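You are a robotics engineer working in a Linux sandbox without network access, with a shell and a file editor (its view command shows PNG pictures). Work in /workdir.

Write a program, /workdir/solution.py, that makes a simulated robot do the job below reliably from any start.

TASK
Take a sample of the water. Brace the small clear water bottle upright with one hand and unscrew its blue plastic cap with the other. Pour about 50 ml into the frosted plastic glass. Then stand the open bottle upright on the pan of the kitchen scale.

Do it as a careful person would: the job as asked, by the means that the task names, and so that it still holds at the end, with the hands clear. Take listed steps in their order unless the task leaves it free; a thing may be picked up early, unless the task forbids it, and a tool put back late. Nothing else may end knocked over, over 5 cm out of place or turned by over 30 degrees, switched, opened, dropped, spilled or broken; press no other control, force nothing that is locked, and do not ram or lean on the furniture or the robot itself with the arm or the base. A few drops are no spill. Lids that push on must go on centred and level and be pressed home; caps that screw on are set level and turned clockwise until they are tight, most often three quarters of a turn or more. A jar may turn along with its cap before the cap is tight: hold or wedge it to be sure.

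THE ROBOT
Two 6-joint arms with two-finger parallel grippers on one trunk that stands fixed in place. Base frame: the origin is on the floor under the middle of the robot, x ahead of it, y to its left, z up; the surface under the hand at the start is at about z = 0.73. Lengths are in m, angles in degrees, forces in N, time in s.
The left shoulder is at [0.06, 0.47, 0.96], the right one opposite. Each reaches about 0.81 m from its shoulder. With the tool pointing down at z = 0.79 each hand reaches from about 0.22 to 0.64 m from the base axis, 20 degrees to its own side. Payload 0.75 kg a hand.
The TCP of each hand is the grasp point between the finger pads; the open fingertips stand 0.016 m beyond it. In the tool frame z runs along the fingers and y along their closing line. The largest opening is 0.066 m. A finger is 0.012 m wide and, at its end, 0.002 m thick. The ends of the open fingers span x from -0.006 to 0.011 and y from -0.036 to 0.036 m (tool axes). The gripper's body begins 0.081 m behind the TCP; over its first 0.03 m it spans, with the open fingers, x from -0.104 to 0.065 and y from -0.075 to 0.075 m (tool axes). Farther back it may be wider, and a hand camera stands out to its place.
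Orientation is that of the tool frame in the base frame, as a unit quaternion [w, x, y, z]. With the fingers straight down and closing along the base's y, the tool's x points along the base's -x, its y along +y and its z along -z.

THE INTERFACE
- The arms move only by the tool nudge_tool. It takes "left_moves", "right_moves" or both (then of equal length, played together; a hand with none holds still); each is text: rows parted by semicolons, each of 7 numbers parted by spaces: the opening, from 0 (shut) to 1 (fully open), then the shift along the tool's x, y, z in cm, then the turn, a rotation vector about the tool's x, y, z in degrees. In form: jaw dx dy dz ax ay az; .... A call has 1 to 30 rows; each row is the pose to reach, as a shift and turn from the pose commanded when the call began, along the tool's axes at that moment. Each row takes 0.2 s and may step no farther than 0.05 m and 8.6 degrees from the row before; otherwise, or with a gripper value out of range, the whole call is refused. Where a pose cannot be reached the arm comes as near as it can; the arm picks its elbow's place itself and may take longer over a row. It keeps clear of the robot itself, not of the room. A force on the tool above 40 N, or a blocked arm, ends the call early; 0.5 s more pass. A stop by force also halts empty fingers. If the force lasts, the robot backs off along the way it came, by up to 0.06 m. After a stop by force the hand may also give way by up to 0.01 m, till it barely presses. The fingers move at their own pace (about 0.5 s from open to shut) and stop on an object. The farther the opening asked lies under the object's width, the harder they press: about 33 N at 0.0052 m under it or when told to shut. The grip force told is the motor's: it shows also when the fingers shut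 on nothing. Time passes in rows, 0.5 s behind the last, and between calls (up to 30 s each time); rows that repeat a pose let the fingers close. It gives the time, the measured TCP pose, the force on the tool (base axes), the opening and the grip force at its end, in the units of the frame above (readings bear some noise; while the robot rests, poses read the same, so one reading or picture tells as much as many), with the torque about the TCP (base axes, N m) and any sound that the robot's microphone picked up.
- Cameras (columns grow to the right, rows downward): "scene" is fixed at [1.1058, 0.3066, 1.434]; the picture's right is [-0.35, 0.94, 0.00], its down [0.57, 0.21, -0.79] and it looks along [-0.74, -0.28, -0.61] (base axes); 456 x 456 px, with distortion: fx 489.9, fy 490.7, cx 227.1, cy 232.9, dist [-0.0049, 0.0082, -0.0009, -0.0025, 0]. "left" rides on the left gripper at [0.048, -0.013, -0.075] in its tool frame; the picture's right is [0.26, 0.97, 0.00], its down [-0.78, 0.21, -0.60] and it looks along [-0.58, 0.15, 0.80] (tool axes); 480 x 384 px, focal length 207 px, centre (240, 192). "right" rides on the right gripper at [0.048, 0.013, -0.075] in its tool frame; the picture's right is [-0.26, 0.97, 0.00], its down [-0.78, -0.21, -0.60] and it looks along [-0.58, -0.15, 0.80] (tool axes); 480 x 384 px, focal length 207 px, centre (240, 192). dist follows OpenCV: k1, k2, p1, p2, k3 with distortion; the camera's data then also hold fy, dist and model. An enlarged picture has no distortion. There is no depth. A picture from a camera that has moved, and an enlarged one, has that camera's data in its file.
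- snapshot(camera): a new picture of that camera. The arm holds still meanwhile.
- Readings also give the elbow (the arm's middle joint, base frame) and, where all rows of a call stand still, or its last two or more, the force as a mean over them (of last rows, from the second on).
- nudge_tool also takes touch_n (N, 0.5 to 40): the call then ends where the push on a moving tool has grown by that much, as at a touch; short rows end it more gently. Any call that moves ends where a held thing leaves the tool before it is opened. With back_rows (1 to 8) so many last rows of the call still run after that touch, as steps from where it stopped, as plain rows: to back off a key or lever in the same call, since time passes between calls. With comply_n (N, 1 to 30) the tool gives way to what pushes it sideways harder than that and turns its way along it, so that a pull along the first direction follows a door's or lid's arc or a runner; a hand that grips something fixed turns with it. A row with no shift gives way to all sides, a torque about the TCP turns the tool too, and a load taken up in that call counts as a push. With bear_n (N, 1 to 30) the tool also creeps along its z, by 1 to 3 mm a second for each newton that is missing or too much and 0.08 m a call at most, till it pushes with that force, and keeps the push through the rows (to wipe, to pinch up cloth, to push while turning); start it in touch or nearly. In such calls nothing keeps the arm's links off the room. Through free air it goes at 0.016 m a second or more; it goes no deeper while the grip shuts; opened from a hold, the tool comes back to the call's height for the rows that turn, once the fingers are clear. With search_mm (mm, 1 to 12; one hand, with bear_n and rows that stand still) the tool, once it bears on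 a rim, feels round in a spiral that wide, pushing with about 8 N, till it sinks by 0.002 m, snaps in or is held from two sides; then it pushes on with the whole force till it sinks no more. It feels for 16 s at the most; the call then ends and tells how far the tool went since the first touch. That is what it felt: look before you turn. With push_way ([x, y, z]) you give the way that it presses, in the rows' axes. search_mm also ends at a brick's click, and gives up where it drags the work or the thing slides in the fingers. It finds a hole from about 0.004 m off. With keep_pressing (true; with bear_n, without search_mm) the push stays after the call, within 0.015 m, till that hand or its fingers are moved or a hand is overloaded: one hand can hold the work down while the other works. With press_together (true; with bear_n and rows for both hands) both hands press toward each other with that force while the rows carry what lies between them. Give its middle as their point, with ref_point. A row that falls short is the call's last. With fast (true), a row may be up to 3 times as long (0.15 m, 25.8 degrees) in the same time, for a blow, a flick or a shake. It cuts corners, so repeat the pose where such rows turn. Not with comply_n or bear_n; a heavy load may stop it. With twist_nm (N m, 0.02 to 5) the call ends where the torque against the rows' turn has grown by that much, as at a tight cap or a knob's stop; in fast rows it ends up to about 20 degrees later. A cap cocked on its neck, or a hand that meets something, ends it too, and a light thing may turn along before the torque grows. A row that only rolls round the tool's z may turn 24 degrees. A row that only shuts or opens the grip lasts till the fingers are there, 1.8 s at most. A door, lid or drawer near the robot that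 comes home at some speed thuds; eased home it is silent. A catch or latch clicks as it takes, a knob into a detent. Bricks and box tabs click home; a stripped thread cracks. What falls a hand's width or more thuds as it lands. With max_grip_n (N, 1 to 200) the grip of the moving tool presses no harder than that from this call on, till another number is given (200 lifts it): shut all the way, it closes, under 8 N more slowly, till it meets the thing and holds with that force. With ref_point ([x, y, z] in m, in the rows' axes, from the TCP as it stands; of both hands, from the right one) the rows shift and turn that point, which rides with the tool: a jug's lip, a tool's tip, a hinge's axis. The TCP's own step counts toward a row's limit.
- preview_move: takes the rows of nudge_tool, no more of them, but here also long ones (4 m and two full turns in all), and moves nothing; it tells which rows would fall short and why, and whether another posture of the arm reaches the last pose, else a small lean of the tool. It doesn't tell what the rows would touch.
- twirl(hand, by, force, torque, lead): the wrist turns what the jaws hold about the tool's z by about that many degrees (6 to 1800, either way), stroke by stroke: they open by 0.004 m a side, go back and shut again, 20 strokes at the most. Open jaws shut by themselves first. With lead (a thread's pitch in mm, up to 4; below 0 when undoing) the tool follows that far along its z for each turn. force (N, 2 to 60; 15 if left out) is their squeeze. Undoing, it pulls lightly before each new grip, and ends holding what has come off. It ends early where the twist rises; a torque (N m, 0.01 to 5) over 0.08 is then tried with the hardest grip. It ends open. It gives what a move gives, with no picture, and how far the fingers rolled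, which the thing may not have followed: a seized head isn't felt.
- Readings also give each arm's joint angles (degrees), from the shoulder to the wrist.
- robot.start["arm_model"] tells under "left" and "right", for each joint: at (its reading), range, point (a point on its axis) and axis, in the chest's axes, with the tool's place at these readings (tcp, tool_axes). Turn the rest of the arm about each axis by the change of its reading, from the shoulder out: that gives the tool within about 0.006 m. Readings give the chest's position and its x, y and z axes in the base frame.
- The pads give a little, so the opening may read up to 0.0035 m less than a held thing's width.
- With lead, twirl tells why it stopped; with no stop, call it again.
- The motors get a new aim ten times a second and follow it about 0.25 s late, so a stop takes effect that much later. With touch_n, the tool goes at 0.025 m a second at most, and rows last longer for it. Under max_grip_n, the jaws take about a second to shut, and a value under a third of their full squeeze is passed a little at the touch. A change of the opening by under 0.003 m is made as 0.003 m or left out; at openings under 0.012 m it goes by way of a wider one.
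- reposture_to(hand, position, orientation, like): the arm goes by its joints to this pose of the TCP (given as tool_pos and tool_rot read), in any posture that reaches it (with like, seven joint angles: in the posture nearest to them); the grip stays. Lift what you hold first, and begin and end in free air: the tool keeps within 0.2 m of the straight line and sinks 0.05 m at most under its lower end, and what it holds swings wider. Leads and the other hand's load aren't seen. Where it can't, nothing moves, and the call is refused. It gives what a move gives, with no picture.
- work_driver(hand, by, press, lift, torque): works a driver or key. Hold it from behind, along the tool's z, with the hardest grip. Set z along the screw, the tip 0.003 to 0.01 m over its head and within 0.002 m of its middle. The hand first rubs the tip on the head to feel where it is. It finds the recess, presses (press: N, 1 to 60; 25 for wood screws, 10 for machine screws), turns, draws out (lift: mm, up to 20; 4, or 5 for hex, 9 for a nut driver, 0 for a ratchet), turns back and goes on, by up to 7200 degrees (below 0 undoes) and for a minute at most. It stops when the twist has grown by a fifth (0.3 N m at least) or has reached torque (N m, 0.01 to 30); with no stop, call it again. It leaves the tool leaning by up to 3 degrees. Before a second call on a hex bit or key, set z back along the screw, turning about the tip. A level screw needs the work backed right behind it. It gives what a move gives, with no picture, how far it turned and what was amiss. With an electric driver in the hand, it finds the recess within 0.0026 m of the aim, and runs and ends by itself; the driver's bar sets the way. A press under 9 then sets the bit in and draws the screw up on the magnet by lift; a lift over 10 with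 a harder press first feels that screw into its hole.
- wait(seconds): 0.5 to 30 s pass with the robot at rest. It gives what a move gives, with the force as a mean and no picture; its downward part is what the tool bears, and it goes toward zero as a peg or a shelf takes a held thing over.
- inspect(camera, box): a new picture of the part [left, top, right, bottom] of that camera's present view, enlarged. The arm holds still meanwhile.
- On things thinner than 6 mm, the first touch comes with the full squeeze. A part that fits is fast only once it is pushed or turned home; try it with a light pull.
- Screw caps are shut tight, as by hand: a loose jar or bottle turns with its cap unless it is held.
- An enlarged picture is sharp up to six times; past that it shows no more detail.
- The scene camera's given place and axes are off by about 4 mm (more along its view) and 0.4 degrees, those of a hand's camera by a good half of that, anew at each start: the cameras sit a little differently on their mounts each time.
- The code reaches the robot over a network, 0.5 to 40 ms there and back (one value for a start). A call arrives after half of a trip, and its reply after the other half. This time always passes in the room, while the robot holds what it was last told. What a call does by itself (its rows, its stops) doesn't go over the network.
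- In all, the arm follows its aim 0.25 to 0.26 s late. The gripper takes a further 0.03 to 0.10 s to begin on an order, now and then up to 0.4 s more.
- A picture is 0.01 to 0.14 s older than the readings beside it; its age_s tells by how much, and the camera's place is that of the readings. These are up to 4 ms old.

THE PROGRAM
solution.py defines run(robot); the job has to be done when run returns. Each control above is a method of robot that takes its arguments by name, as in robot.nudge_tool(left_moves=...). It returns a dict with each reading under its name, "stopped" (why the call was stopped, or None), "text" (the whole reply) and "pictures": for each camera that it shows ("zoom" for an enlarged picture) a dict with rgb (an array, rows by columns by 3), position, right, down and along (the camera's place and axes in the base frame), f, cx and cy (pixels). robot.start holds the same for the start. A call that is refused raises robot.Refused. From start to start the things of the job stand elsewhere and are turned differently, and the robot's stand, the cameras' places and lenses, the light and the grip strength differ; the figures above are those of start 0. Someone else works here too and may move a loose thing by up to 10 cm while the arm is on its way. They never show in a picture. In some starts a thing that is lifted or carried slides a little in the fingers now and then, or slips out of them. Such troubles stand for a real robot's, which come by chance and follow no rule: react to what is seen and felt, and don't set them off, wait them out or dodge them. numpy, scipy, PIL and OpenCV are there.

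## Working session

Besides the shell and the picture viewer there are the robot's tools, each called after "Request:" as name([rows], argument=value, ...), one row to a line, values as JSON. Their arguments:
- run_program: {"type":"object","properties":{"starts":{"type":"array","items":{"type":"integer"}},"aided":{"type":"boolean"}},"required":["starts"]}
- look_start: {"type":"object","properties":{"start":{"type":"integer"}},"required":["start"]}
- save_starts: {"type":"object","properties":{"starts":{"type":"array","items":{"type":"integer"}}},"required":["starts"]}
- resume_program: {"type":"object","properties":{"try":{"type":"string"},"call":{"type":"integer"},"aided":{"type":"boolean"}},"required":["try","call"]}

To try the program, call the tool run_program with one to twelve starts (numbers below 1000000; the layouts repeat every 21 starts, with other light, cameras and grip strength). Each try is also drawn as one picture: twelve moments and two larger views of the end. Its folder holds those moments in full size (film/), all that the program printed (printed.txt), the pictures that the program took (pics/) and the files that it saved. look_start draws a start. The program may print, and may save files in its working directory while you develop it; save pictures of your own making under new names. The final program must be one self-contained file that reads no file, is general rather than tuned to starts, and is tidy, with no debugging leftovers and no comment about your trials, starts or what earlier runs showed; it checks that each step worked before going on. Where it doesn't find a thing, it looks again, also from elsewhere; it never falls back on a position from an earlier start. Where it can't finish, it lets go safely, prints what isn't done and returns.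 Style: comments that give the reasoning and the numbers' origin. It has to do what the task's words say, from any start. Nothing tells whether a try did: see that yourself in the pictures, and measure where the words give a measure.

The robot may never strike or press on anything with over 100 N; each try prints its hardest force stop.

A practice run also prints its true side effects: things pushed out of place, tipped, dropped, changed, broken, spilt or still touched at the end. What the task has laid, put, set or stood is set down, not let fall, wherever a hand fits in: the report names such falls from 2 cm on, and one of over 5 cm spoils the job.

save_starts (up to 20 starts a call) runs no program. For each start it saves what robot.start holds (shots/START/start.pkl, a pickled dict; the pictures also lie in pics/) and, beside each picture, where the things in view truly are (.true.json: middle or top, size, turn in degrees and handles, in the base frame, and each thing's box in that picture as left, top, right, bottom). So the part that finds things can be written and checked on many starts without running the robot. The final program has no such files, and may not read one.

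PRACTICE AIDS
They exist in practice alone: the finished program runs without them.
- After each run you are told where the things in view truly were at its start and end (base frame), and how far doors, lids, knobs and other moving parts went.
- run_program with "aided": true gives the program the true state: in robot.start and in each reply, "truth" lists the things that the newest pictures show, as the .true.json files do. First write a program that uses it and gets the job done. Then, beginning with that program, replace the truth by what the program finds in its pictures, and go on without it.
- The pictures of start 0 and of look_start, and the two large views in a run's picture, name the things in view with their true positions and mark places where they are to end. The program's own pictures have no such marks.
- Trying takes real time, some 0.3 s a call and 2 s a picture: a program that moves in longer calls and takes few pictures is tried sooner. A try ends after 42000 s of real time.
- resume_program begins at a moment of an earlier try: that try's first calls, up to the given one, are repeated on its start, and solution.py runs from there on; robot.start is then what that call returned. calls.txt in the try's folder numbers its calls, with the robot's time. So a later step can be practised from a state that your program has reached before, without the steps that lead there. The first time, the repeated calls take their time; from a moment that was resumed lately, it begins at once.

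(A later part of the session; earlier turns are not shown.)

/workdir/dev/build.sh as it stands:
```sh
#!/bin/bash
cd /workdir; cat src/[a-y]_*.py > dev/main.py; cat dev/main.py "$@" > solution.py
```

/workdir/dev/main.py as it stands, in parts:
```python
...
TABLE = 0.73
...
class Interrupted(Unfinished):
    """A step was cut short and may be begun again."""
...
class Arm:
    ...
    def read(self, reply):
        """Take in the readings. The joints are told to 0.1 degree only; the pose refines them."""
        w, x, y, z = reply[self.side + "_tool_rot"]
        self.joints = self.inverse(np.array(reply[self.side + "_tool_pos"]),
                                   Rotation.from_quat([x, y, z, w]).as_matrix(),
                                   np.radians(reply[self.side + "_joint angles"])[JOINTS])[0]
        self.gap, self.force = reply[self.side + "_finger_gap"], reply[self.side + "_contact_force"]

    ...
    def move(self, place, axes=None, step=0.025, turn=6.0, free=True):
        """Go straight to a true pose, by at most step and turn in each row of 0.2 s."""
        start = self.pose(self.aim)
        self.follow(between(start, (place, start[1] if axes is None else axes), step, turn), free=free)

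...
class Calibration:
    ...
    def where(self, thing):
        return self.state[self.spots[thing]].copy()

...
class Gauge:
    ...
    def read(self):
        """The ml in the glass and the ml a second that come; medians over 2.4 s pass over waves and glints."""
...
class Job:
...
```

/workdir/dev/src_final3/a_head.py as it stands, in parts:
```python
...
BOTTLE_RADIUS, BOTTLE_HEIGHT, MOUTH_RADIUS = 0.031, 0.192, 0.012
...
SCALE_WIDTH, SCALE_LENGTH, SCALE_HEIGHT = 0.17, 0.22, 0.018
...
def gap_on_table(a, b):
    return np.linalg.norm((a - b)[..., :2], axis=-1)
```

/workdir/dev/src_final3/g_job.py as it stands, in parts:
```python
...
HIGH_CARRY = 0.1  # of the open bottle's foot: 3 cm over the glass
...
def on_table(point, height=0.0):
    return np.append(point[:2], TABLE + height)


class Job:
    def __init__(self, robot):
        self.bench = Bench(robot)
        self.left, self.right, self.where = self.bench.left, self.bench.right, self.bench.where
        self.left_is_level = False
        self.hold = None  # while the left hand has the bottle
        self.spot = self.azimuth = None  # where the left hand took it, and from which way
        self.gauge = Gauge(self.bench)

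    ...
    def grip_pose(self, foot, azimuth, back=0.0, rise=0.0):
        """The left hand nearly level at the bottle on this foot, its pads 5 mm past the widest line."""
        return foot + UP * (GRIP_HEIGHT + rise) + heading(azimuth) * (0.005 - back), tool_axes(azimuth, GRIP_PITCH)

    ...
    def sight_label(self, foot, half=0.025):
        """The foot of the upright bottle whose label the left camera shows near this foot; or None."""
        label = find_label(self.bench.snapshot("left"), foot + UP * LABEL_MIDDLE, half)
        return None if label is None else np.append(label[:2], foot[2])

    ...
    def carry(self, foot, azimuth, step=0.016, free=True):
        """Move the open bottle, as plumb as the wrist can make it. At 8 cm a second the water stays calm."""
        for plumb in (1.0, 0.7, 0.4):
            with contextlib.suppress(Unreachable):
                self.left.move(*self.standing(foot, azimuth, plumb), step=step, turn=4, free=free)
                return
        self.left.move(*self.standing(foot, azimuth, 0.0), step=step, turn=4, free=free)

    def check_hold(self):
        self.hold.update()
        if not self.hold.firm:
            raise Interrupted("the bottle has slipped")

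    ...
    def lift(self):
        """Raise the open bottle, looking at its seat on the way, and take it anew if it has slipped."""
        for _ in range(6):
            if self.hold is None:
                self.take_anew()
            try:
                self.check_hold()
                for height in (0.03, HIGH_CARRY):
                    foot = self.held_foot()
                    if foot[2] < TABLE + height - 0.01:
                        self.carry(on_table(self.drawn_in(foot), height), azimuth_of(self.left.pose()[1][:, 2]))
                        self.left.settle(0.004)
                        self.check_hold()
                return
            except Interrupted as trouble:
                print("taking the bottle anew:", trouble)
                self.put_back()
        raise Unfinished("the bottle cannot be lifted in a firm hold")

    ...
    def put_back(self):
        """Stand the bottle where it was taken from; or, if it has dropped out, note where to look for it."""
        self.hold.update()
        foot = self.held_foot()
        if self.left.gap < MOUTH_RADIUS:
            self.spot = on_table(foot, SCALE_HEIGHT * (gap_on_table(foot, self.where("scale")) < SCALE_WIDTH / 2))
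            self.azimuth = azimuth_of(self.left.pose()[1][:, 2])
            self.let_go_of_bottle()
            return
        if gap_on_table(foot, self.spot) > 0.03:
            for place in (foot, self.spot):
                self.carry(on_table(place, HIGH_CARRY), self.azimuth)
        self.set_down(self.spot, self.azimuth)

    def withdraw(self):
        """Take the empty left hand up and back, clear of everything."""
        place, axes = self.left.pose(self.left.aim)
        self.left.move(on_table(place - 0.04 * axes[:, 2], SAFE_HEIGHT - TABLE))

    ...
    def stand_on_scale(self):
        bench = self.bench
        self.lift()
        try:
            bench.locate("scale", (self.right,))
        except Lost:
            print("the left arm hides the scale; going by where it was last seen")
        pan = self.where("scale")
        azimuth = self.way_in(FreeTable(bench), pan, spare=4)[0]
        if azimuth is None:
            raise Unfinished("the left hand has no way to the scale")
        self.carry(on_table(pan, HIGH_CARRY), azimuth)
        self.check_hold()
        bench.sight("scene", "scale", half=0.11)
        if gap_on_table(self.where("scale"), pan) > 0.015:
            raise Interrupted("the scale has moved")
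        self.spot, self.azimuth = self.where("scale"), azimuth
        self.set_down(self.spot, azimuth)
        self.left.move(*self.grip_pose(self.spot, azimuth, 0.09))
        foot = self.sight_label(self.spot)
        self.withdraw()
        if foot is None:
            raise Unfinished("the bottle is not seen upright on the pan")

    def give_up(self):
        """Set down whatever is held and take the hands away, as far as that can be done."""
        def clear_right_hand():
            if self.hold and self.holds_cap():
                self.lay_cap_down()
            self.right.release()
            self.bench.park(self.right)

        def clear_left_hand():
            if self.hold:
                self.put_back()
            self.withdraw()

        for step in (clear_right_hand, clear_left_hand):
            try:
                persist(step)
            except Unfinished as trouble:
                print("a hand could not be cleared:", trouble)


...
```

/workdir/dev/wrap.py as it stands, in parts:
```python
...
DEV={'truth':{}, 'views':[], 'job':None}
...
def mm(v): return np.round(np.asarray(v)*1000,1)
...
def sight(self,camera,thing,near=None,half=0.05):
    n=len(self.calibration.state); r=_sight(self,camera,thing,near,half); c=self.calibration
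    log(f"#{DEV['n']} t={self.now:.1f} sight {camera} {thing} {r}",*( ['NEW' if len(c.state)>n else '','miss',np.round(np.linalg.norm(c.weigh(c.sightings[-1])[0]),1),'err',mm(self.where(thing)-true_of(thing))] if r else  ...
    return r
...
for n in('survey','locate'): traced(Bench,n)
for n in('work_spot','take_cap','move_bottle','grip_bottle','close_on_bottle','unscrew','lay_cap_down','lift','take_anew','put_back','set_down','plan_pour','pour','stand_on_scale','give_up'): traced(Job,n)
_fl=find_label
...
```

View /workdir/runs/059_start500/film.png

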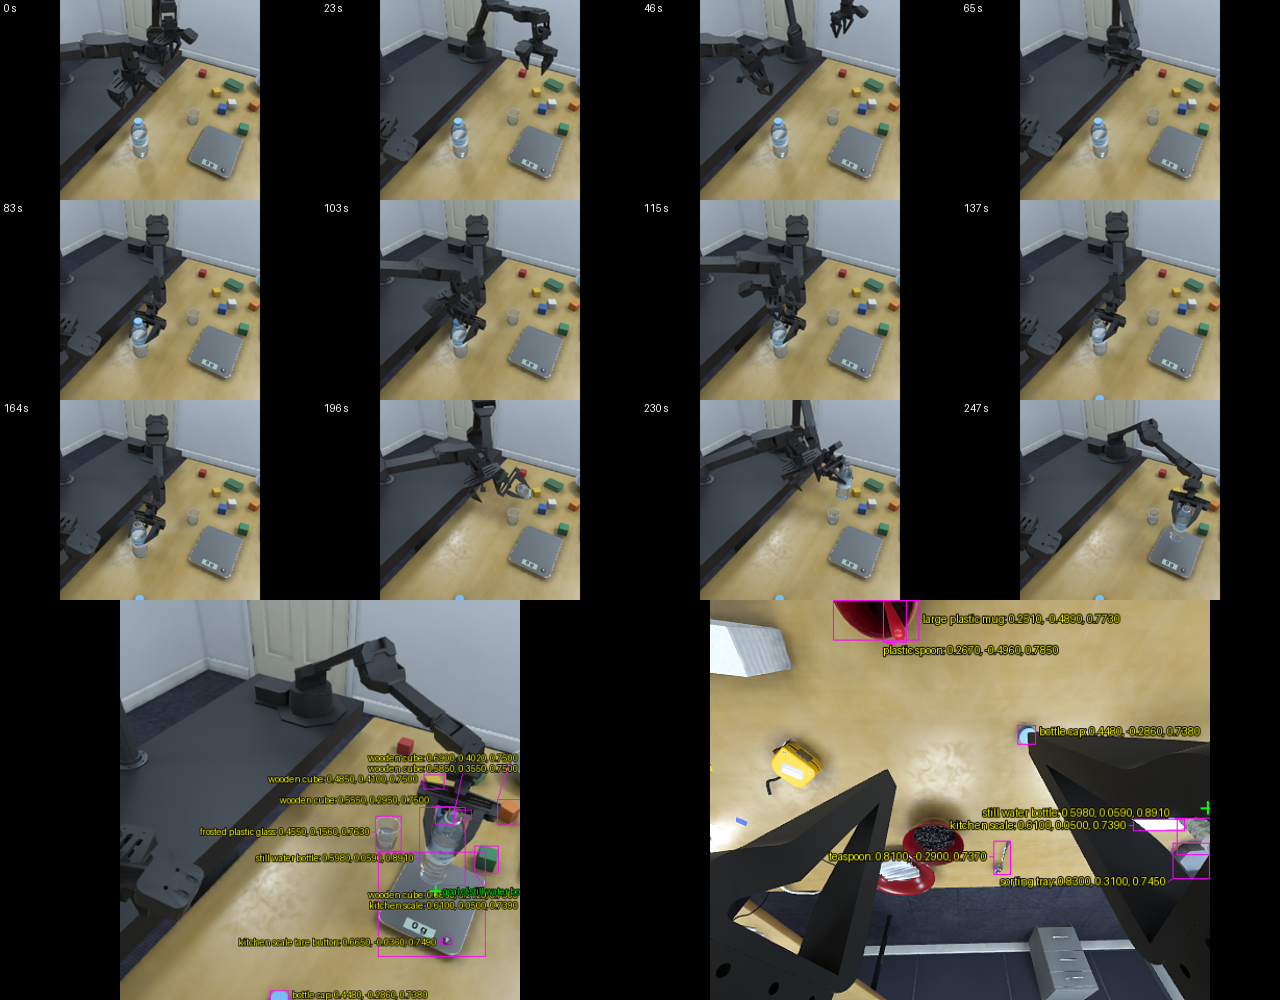

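```bash
cd /workdir && cat src/a_head.py && python - <<'EOF'
p='src/g_job.py'; s=open(p).read()
old=s[s.index("        self.carry(on_table(pan, HIGH_CARRY), azimuth)\n        self.check_hold()\n"):s.index("    def give_up(self):")]
new='''        self.carry(on_table(pan, HIGH_CARRY), azimuth)
        bench.sight("scene", "scale", half=0.11)
        if gap_on_table(self.where("scale"), pan) > 0.015:
            raise Interrupted("the scale has moved")
        # Should the bottle have slid on the way, the pan is now the nearest place to put it down anyway.
        self.spot, self.azimuth = self.where("scale"), azimuth
        self.put_down()
        self.left.move(*self.grip_pose(self.spot, self.azimuth, 0.09))
        foot = self.sight_label(self.spot)
        if foot is None or gap_on_table(foot, pan) > SCALE_WIDTH / 2 - BOTTLE_RADIUS:
            raise Interrupted("the bottle is not seen upright on the pan")
        self.withdraw()

'''
s=s.replace(old,new)
s=s.replace('put_back','put_down')
s=s.replace('"""Stand the bottle where it was taken from; or, if it has dropped out, note where to look for it."""','"""Stand the bottle on its spot; or, if it has dropped out, note where to look for it."""')
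s=s.replace("# where the left hand took it, and from which way","# where it stood or is to stand, and the left hand's way to it")
open(p,'w').write(s)
EOF
sed -i "s/'put_back'/'put_down'/" dev/wrap.py; grep -l put_back dev/*.py | head; diff dev/src_final3/g_job.py src/g_job.py
```

```text
"""Take a water sample: open the bottle, pour 50 ml into the glass, stand the bottle on the scale.

The left hand braces, pours and sets down, because only it reaches both the glass and the scale.
The right hand unscrews the cap and then lends its camera to watch the water rise. Lengths are in
m, volumes in ml, and angles in degrees except for joint angles and rotation vectors (radians).
"""
import collections
import contextlib
import copy
import itertools
import time

import cv2
import numpy as np
from scipy.ndimage import binary_opening, correlate1d, median_filter
from scipy.optimize import least_squares
from scipy.spatial import cKDTree
from scipy.spatial.transform import Rotation

SAMPLE_ML = 50.0
TABLE = 0.73
UP = np.array([0.0, 0.0, 1.0])

# Sizes of the things, measured on the things themselves; heights count from each one's foot.
BOTTLE_RADIUS, BOTTLE_HEIGHT, MOUTH_RADIUS = 0.031, 0.192, 0.012
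FLANGE_RADIUS, FLANGE_HEIGHT = 0.0159, 0.177  # the ring on the neck, under the cap
CAP_RADIUS, CAP_HEIGHT, CAP_MIDDLE = 0.015, 0.0155, 0.188
LABEL_RADIUS, LABEL_HEIGHT, LABEL_MIDDLE = 0.0306, 0.054, 0.101
GLASS_RIM_RADIUS, GLASS_FOOT_RADIUS, GLASS_HEIGHT = 0.0283, 0.0235, 0.0655
SCALE_WIDTH, SCALE_LENGTH, SCALE_HEIGHT = 0.17, 0.22, 0.018
PAN_SHIFT = 0.018  # the pan's middle lies this far from the scale's, away from the display

# The level at which each thing is sighted: the cap's middle, the glass's rim, the scale's top.
LEVEL = {"cap": TABLE + CAP_MIDDLE, "glass": TABLE + GLASS_HEIGHT, "scale": TABLE + SCALE_HEIGHT}

# Middle and half size of the stretch of table that the hands can reach.
REACH_MIDDLE, REACH_HALF = np.array([0.5, 0.0]), np.array([0.33, 0.55])


class Unfinished(Exception):
    """A step failed for good."""


# ---------------------------------------------------------------------------------- geometry

def unit(vector):
    return vector / np.linalg.norm(vector, axis=-1, keepdims=True)


def rotation(vector):
    return cv2.Rodrigues(np.asarray(vector, float))[0]


def rotation_vector(matrix):
    return Rotation.from_matrix(matrix).as_rotvec()


def heading(azimuth):
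    """The level unit vector that points this many degrees left of straight ahead."""
    return np.array([np.cos(np.radians(azimuth)), np.sin(np.radians(azimuth)), 0.0])


def azimuth_of(vector):
    return np.degrees(np.arctan2(vector[1], vector[0]))


def tool_axes(azimuth, pitch):
    """A tool that points along a heading, pitched down, with its closing line level."""
    y = heading(azimuth + 90)
    z = heading(azimuth) * np.cos(np.radians(pitch)) - UP * np.sin(np.radians(pitch))
    return np.column_stack([np.cross(y, z), y, z])


def ring(radius, height=0.0, count=48):
    angles = np.linspace(0, 2 * np.pi, count, endpoint=False)
    return np.column_stack([radius * np.cos(angles), radius * np.sin(angles), np.full(count, height)])


def level_grid(middle, half, height, cell):
    """Points on a level plane, indexed [along x, along y]."""
    half = np.broadcast_to(half, 2)
    x, y = (np.arange(middle[i] - half[i], middle[i] + half[i], cell) for i in (0, 1))
    return np.stack(np.broadcast_arrays(x[:, None], y[None, :], height), axis=-1)


def gap_on_table(a, b):
    return np.linalg.norm((a - b)[..., :2], axis=-1)


dev/final_candidate1.py
dev/final_candidate2.py
dev/final_candidate3.py
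dev/main.py
30c30
<         self.spot = self.azimuth = None  # where the left hand took it, and from which way
---
>         self.spot = self.azimuth = None  # where it stood or is to stand, and the left hand's way to it
358c358
<                 self.put_back()
---
>                 self.put_down()
380,381c380,381
<     def put_back(self):
<         """Stand the bottle where it was taken from; or, if it has dropped out, note where to look for it."""
---
>     def put_down(self):
>         """Stand the bottle on its spot; or, if it has dropped out, note where to look for it."""
555d554
<         self.check_hold()
558a558
>         # Should the bottle have slid on the way, the pan is now the nearest place to put it down anyway.
560,561c560,561
<         self.set_down(self.spot, azimuth)
<         self.left.move(*self.grip_pose(self.spot, azimuth, 0.09))
---
>         self.put_down()
>         self.left.move(*self.grip_pose(self.spot, self.azimuth, 0.09))
562a563,564
>         if foot is None or gap_on_table(foot, pan) > SCALE_WIDTH / 2 - BOTTLE_RADIUS:
>             raise Interrupted("the bottle is not seen upright on the pan")
564,565d565
<         if foot is None:
<             raise Unfinished("the bottle is not seen upright on the pan")
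577c577
<                 self.put_back()
---
>                 self.put_down()
```

```bash
cd /workdir && cat src/e_bench.py
```

```text
# ---------------------------------------------------------------------------------- looking round

SAFE_HEIGHT = TABLE + 0.30  # clears the bottle by 9 cm, which allows for an uncalibrated hand
OUTLINE_RADIUS = {"cap": CAP_RADIUS, "glass": GLASS_RIM_RADIUS, "scale": SCALE_LENGTH / 2}


class Lost(Unfinished):
    """No camera shows a thing."""


class Bench:
    """The robot, and what it knows of the table."""

    def __init__(self, robot):
        self.robot, self.clock = robot, robot.start["time_s"] - time.process_time()
        self.left, self.right = Arm(self, "left"), Arm(self, "right")
        self.arms = {"left": self.left, "right": self.right}
        self.calibration = Calibration(self.arms)
        self.where = self.calibration.where
        self.first = {name: self.view(name, picture) for name, picture in robot.start["pictures"].items()}
        self.overviews = list(self.first.values())

    def call(self, control, **arguments):
        try:
            reply = getattr(self.robot, control)(**arguments)
        except self.robot.Refused as refusal:
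            raise Interrupted(f"{control} was refused: {refusal}") from None
        self.clock += 0.02  # a middling trip over the network; pictures come without the time
        if "time_s" in reply:
            self.clock = reply["time_s"] - time.process_time()
            for arm in self.arms.values():
                arm.read(reply)
        return reply

    @property
    def now(self):
        """The room's time, which runs on while the program computes."""
        return self.clock + time.process_time()

    def pause(self, seconds):
        time.sleep(seconds)
        self.clock += seconds

    def view(self, camera, picture):
        view = View(picture, camera)
        if camera in self.arms:  # the arm may have crept since its last reading
            arm = self.arms[camera]
            axes = view.read_axes @ arm.eye_axes.T
            view.joints = arm.inverse(view.read_position - axes @ arm.eye, axes, arm.joints)[0]
        return self.calibration.correct(view)

    def outlook(self, camera, joints=None):
        """A camera's geometry, now or at given joints, without taking a picture."""
        view = copy.copy(self.first[camera])
        if camera in self.arms:
            arm = self.arms[camera]
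            view.joints = arm.joints if joints is None else joints
            place, axes = arm.chain(view.joints)[:2]
            view.read_position, view.read_axes = place + axes @ arm.eye, axes @ arm.eye_axes
        return self.calibration.correct(view)

    def snapshot(self, camera):
        return self.view(camera, self.call("snapshot", camera=camera)["pictures"][camera])

    def close_up(self, camera, point, half):
        """An enlarged picture that reaches half to each side of a point; None if that is out of view."""
        view = self.outlook(camera)
        if not view.shows(point):
            return None
        pixel, reach = view.project(point), max(half * view.f / view.depth(point), 24)
        box = np.clip([pixel - reach, pixel + reach], 0, view.size).astype(int).ravel().tolist()
        return self.view(camera, self.call("inspect", camera=camera, box=box)["pictures"]["zoom"])

    def in_sight(self, arm, joints, thing):
        """Whether the hand's camera would show the thing whole, past or between the open fingers."""
        points = self.where(thing) + ring(OUTLINE_RADIUS[thing] + 0.012, count=8)
        place, axes = arm.pose(joints)
        rays = (points - place) @ axes - arm.eye
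        at_tips = arm.eye + rays * (FINGERTIP[2] - arm.eye[2]) / np.maximum(rays[:, 2:], 1e-4)
        free = (np.abs(at_tips[:, 1]) < FINGERTIP[1] - 0.003) | (at_tips[:, 0] > FINGERTIP[0] + 0.006)
        return np.all(free & self.outlook(arm.side, joints).shows(points))

    def sight(self, camera, thing, near=None, half=0.05):
        """Look for a thing round a place, by default its last one, and take the sighting in."""
        last = self.where(thing) if thing in self.calibration.spots else None
        near = last if near is None else near
        view = self.close_up(camera, near, OUTLINE_RADIUS[thing] + half + 0.01)
        point = None if view is None else find(view, thing, near, half, last)
        if point is not None:
            self.calibration.add(view, thing, point)
        return point is not None

    def search(self, camera, thing, view=None):
        """Look for a thing at its last place, then as far round that as two moves of 10 cm may take it."""
        known = thing in self.calibration.spots
        if known and self.sight(camera, thing):
            return True
        middle, half = (self.where(thing)[:2], np.full(2, 0.2)) if known else (REACH_MIDDLE, REACH_HALF)
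        tried = []
        for guess in GUESS[thing](view or self.snapshot(camera), middle, half):
            if len(tried) < 4 and np.all(np.abs(guess[:2] - middle) < half) and all(
                    gap_on_table(guess, other) > 0.03 for other in tried):
                if self.sight(camera, thing, guess):
                    return True
                tried.append(guess)
        # From afar the glass's rim is finer than a pixel, and only enlarged pictures show it.
        tiles = level_grid(middle + 0.1, half, LEVEL[thing], 0.2).reshape(-1, 3)
        return thing == "glass" and any(self.sight(camera, thing, tile, 0.11) for tile in
                                        tiles[np.argsort(gap_on_table(tiles, np.append(middle, 0)))])

    def locate(self, thing, arms, view=None):
        """Find a thing with the scene camera, or else from above with these free hands."""
        if self.search("scene", thing, view):
            return
        for arm in arms:
            inward = arm.bearing(np.append(REACH_MIDDLE, 0))
            if thing in self.calibration.spots:
                inward = arm.bearing(self.where(thing))
            for swivel, reach, pitch in ((0, 0.45, 90), (0, 0.58, 65), (-22, 0.5, 75), (22, 0.5, 75)):
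                place = np.append((arm.shoulder + reach * heading(inward + swivel))[:2], SAFE_HEIGHT + 0.04)
                joints = arm.from_above(place, pitch)
                if joints is not None and self.clear_of_other_hand(arm, place):
                    arm.glide(joints)
                    if self.search(arm.side, thing):
                        self.park(arm)
                        return
            self.park(arm)
        raise Lost(f"the {thing} is nowhere to be seen")

    def clear_of_other_hand(self, arm, place):
        """A hand with its camera reaches 0.13 m from its axis."""
        other = self.left if arm is self.right else self.right
        return gap_on_table(place, other.pose()[0]) > 0.29

    def park(self, arm):
        """Raise a hand that points down and draw it in, where it hides least from the scene camera."""
        place, axes = arm.pose(arm.aim)
        raised = np.append(place[:2], SAFE_HEIGHT)
        if place[2] < SAFE_HEIGHT - 0.03 and arm.solve([(raised, axes)]):
            arm.move(raised)
        eye, outward = self.outlook("scene").position, np.sign(arm.shoulder[1])
        lines = [unit(self.where(thing) - eye) for thing in self.calibration.spots] or [unit(UP * TABLE - eye)]

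        def openness(joints):
            place, _, _, pivots = arm.chain(joints)
            parts = np.array([place, (place + pivots[4]) / 2, pivots[4], pivots[3], pivots[2]]) - eye
            return min(0.17, min(np.linalg.norm(np.cross(parts, line), axis=1).min() for line in lines))

        places = [np.append((arm.shoulder + 0.3 * heading(outward * swivel))[:2], SAFE_HEIGHT + 0.02)
                  for swivel in (-10, 15, 40, 65)]
        arm.glide(max((arm.from_above(place) for place in places), key=openness))

    def survey(self, arm, views):
        """Calibrate a hand by looking at cap and glass from the postures that tell the most."""
        cap, glass = arm.bearing(self.where("cap")), arm.bearing(self.where("glass"))
        choices = []
        for bearing, (reach, pitch) in itertools.product(
                np.linspace(min(cap, glass) - 10, max(cap, glass) + 10, 5),
                ((0.32, 90), (0.42, 90), (0.51, 90), (0.45, 65), (0.6, 65))):
            place = np.append((arm.shoulder + reach * heading(bearing))[:2], SAFE_HEIGHT)
            joints = arm.from_above(place, pitch, spare=5)
            if joints is not None and self.clear_of_other_hand(arm, place):
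                choices += [np.append(joints[:5], np.radians(roll)) for roll in range(-135, 136, 45)]
        for _ in range(views + 3):
            seen = [[thing for thing in ("cap", "glass") if self.in_sight(arm, joints, thing)] for joints in choices]
            best = np.argmax([self.calibration.worth(arm, *choice) for choice in zip(choices, seen)])
            arm.glide(choices.pop(best))
            self.overviews.append(self.snapshot(arm.side))
            self.calibration.add_fingertips(self.overviews[-1])
            found = False
            for thing in seen[best]:
                # The fixed camera first: a thing that someone has moved must not pass for an arm's error.
                self.sight("scene", thing, half=0.11)
                found |= self.sight(arm.side, thing, half=0.07)
            views -= found
            if views == 0:
                self.park(arm)
                return
        raise Unfinished(f"the {arm.side} camera does not show cap and glass well enough to guide the hand")


class FreeTable:
    """Where the table is bare: some picture shows wood there. Anything else counts as a thing."""

    CELL = 0.01

    def __init__(self, bench):
        self.glass = bench.where("glass")
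        self.grid = level_grid(REACH_MIDDLE, REACH_HALF + 0.1, TABLE, self.CELL)
        bare = np.zeros(self.grid.shape[:2], bool)
        for view in bench.overviews:
            logs, warmth, seen = table_colours(bench.calibration.correct(view), self.grid)
            near = np.linalg.norm(self.grid - view.position, axis=-1) < (2.0 if view.camera == "scene" else 0.65)
            wood = seen & near & (warmth > 0.5) & (warmth < 1.45)  # yellow paint is twice as warm
            if wood.any():  # where bright light clips the paint's red, its green still tells
                green = logs[..., 1] - logs[..., 2]
                bare |= wood & (green < 1.45 * np.median(green[wood]))
        # The bottle is going to leave its spot, and glass and scale are reckoned with by their shapes.
        bare |= (gap_on_table(self.grid, bench.where("cap")) < 0.06) | (gap_on_table(self.grid, self.glass) < 0.05)
        bare = np.uint8(~binary_opening(~bare, np.ones((2, 2))))  # a speck or seam of one cell is no thing
        low = bare | (gap_on_table(self.grid, bench.where("scale")) < 0.165)
        self.to_any, self.to_tall = (cv2.distanceTransform(mask, cv2.DIST_L2, 5) * self.CELL for mask in (bare, low))

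    def look_up(self, distances, points):
        cells = np.round((points[..., :2] - self.grid[0, 0, :2]) / self.CELL).astype(int)
        cells = np.clip(cells, 0, np.array(distances.shape) - 1)
        return distances[cells[..., 0], cells[..., 1]]

    def room(self, points):
        """How far it is from points on the table to the nearest thing."""
        return np.minimum(self.look_up(self.to_any, points), gap_on_table(points, self.glass) - GLASS_RIM_RADIUS)

    def clearance(self, points):
        """How near points in the air come to anything; things not known are taken as 5 cm high."""
        x, z = points[:, 0], points[:, 2]
        return min(np.min(z - LEVEL["scale"]),
                   np.maximum(x - 0.19, z - 0.855).min(),  # the robot's own platform
                   np.maximum(gap_on_table(points, self.glass) - GLASS_RIM_RADIUS, z - LEVEL["glass"]).min(),
                   np.maximum(self.look_up(self.to_tall, points) - self.CELL, z - TABLE - 0.05).min())


def box_points(x, y, z):
    return np.array(list(itertools.product(*(np.linspace(low, high, int((high - low) / 0.03) + 2)
                                             for low, high in (x, y, z)))))


# Fingers, their rail, the camera, the bracket that stands out opposite, and the wrist, in tool axes.
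HAND = np.vstack([box_points((-0.012, 0.012), (-0.05, 0.05), (-0.06, 0.016)),
                  box_points((-0.026, 0.026), (-0.075, 0.075), (-0.111, -0.06)),
                  box_points((0.026, 0.065), (-0.026, 0.026), (-0.1, -0.07)),
                  box_points((-0.104, -0.04), (-0.03, 0.03), (-0.135, -0.081)),
                  box_points((-0.035, 0.035), (-0.04, 0.04), (-0.24, -0.13))])
```

```bash
cd /workdir && cat > dev/misspan.py <<'EOF'
# development only: the first look at the bottle on the pan is treated as a miss, to exercise the retry
_sl=Job.sight_label
def sl(self,foot,half=0.025):
    r=_sl(self,foot,half)
    if foot[2]>TABLE+0.01 and not DEV.get('missed'):
        DEV['missed']=True; print('DEV: first look on the pan ignored; it was', None if r is None else mm(r-foot)); return None
    return r
Job.sight_label=sl
EOF
bash dev/build.sh dev/wrap.py dev/misspan.py && python -m py_compile solution.py && awk 'length>120' dev/main.py | wc -l
```

```text
0
```

Request:
run_program(starts=[500,504,509])

```text
start 500: the program ran to its end; ended at 249 s after 286 calls; force stops 0; side effects: none; picture: runs/060_start500/film.png
truly, at the start (base frame, m): still water bottle middle [0.339, -0.116, 0.826], turned 38.0 degrees; frosted plastic glass middle [0.455, 0.156, 0.763], turned 36.0 degrees; kitchen scale pan top [0.61, 0.068, 0.748], turned 0.0 degrees; bottle cap middle [0.339, -0.116, 0.918], turned 38.0 degrees; wooden cube middle [0.555, 0.295, 0.75], turned -78.0 degrees; kitchen scale middle [0.61, 0.05, 0.739], turned 0.0 degrees; wooden cube middle [0.485, 0.41, 0.75], turned -49.0 degrees
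truly, at the end (base frame, m): still water bottle middle [0.612, 0.064, 0.844], turned 57.0 degrees; frosted plastic glass middle [0.455, 0.156, 0.763], turned 36.0 degrees; kitchen scale pan top [0.61, 0.068, 0.748], turned 0.0 degrees; plastic spoon middle [0.267, -0.496, 0.785], turned -149.0 degrees; wooden cube middle [0.555, 0.295, 0.75], turned -78.0 degrees; wooden cube middle [0.68, 0.212, 0.75], turned -82.0 degrees; large plastic mug middle [0.251, -0.489, 0.773], turned 120.0 degrees; kitchen scale middle [0.61, 0.05, 0.739], turned 0.0 degrees; wooden cube middle [0.585, 0.355, 0.75], turned -63.0 degrees; bottle cap middle [0.448, -0.289, 0.738], turned 172.0 degrees; wooden cube middle [0.485, 0.41, 0.75], turned -49.0 degrees; kitchen scale tare button middle [0.665, -0.036, 0.749], slid to -0.0 (shut 0.0, open 0.002); wooden cube middle [0.69, 0.402, 0.75], turned -112.0 degrees; funnel middle [0.85, 0.1, 0.792], turned -70.0 degrees; sorting tray middle [0.83, 0.31, 0.745], turned -87.0 degrees
truly, parts that move: kitchen scale tare button slides from 0 (shut) to 2 (open) mm: -0 at the start, -0 to -0 on the way, -0 at the end; measuring tape hook slides from 0 (shut) to 45 (open) mm: -0 at the start, -0 to -0 on the way, -0 at the end
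poured 51 ml
DEV: first look on the pan ignored; it was [ 1.8 -0.5  0. ]
trying again: the bottle is not seen upright on the pan
done

start 504: the program ran to its end; ended at 356 s after 358 calls; force stops 0; side effects: none; picture: runs/060_start504/film.png
truly, at the start (base frame, m): still water bottle middle [0.479, -0.165, 0.826], turned -103.0 degrees; frosted plastic glass middle [0.501, 0.269, 0.763], turned -34.0 degrees; kitchen scale pan top [0.66, 0.118, 0.748], turned 0.0 degrees; bottle cap middle [0.479, -0.165, 0.918], turned -103.0 degrees; plastic spoon middle [0.317, -0.446, 0.785], turned -149.0 degrees; large plastic mug middle [0.301, -0.439, 0.773], turned 120.0 degrees
truly, at the end (base frame, m): still water bottle middle [0.65, 0.129, 0.844], turned -44.0 degrees; frosted plastic glass middle [0.501, 0.269, 0.763], turned -34.0 degrees; kitchen scale pan top [0.66, 0.118, 0.748], turned 0.0 degrees; plastic spoon middle [0.317, -0.446, 0.785], turned -149.0 degrees; large plastic mug middle [0.301, -0.439, 0.773], turned 120.0 degrees; kitchen scale middle [0.66, 0.1, 0.739], turned 0.0 degrees; steel nail middle [0.358, -0.663, 0.835], turned -97.0 degrees; wooden cube middle [0.605, 0.345, 0.75], turned -78.0 degrees; wooden cube middle [0.73, 0.262, 0.75], turned -82.0 degrees; kitchen scale tare button middle [0.715, 0.014, 0.749], slid to -0.0 (shut 0.0, open 0.002); steel nail middle [0.353, -0.707, 0.835], turned -97.0 degrees; bottle cap middle [0.517, -0.271, 0.738], turned 50.0 degrees; polystyrene foam block middle [0.35, -0.752, 0.776], turned -97.0 degrees; funnel middle [0.9, 0.15, 0.792], turned -70.0 degrees; tape lock slider middle [0.519, -0.697, 0.747], slid to 0.0 (shut 0.0, open 0.007); tape measure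 middle [0.551, -0.678, 0.747], turned -143.0 degrees
truly, parts that move: kitchen scale tare button slides from 0 (shut) to 2 (open) mm: -0 at the start, -0 to -0 on the way, -0 at the end; measuring tape hook slides from 0 (shut) to 45 (open) mm: -0 at the start, -0 to -0 on the way, -0 at the end; tape lock slider slides from 0 (shut) to 7 (open) mm: 0 at the start, 0 to 0 on the way, 0 at the end
trying again: the right arm stopped: stopped in row 2 (right hand): the held thing left the tool; the commanded pose is now the measured one
trying again: the right arm stopped: stopped in row 2 (right hand): the held thing left the tool; the commanded pose is now the measured one
poured 52 ml
DEV: first look on the pan ignored; it was [-2.3  0.4  0. ]
trying again: the bottle is not seen upright on the pan
done

start 509: the program ran to its end; ended at 327 s after 352 calls; force stops 0; side effects: none; picture: runs/060_start509/film.png
truly, at the start (base frame, m): still water bottle middle [0.523, -0.162, 0.826], turned -37.0 degrees; frosted plastic glass middle [0.394, 0.16, 0.763], turned 140.0 degrees; kitchen scale pan top [0.66, 0.118, 0.748], turned 0.0 degrees; steel nail middle [0.353, -0.708, 0.835], turned -97.0 degrees; steel nail middle [0.34, -0.8, 0.835], turned -97.0 degrees; steel nail middle [0.357, -0.664, 0.835], turned -97.0 degrees; steel nail middle [0.335, -0.847, 0.835], turned -97.0 degrees; polystyrene foam block middle [0.349, -0.752, 0.776], turned -97.0 degrees; bottle cap middle [0.523, -0.162, 0.918], turned -37.0 degrees; tape lock slider middle [0.519, -0.698, 0.747], slid to 0.0 (shut 0.0, open 0.007); plastic spoon middle [0.317, -0.446, 0.785], turned -149.0 degrees; tape measure middle [0.551, -0.679, 0.747],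 turned -143.0 degrees; kitchen scale middle [0.66, 0.1, 0.739], turned 0.0 degrees; large plastic mug middle [0.301, -0.44, 0.773], turned 120.0 degrees; wrist strap middle [0.592, -0.75, 0.736]
truly, at the end (base frame, m): still water bottle middle [0.664, 0.115, 0.844], turned 14.0 degrees; frosted plastic glass middle [0.394, 0.16, 0.763], turned 140.0 degrees; kitchen scale pan top [0.66, 0.118, 0.748], turned 0.0 degrees; plastic spoon middle [0.317, -0.446, 0.785], turned -149.0 degrees; large plastic mug middle [0.301, -0.44, 0.773], turned 120.0 degrees; kitchen scale middle [0.66, 0.1, 0.739], turned 0.0 degrees; wooden cube middle [0.605, 0.345, 0.75], turned -78.0 degrees; steel nail middle [0.357, -0.664, 0.835], turned -97.0 degrees; wooden cube middle [0.73, 0.262, 0.75], turned -82.0 degrees; bottle cap middle [0.348, -0.288, 0.738], turned 130.0 degrees; steel nail middle [0.353, -0.708, 0.835], turned -97.0 degrees; kitchen scale tare button middle [0.715, 0.014, 0.749], slid to -0.0 (shut 0.0, open 0.002); wooden cube middle [0.635, 0.405, 0.75], turned -63.0 degrees; wooden cube middle [0.535, 0.46, 0.75], turned -49.0 degrees; wooden cube middle [0.74, 0.452, 0.75], turned -112.0 degrees; funnel middle [0.9, 0.15, 0.792], turned -70.0 degrees
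truly, parts that move: tape lock slider slides from 0 (shut) to 7 (open) mm: 0 at the start, 0 to 0 on the way, 0 at the end; kitchen scale tare button slides from 0 (shut) to 2 (open) mm: -0 at the start, -0 to -0 on the way, -0 at the end; measuring tape hook slides from 0 (shut) to 45 (open) mm: -0 at the start, -0 to -0 on the way, -0 at the end
trying again: the right arm stopped: stopped in row 7 (right hand): the held thing left the tool; the commanded pose is now the measured one
poured 52 ml
DEV: first look on the pan ignored; it was [-1.7  0.5  0. ]
trying again: the bottle is not seen upright on the pan
done
```

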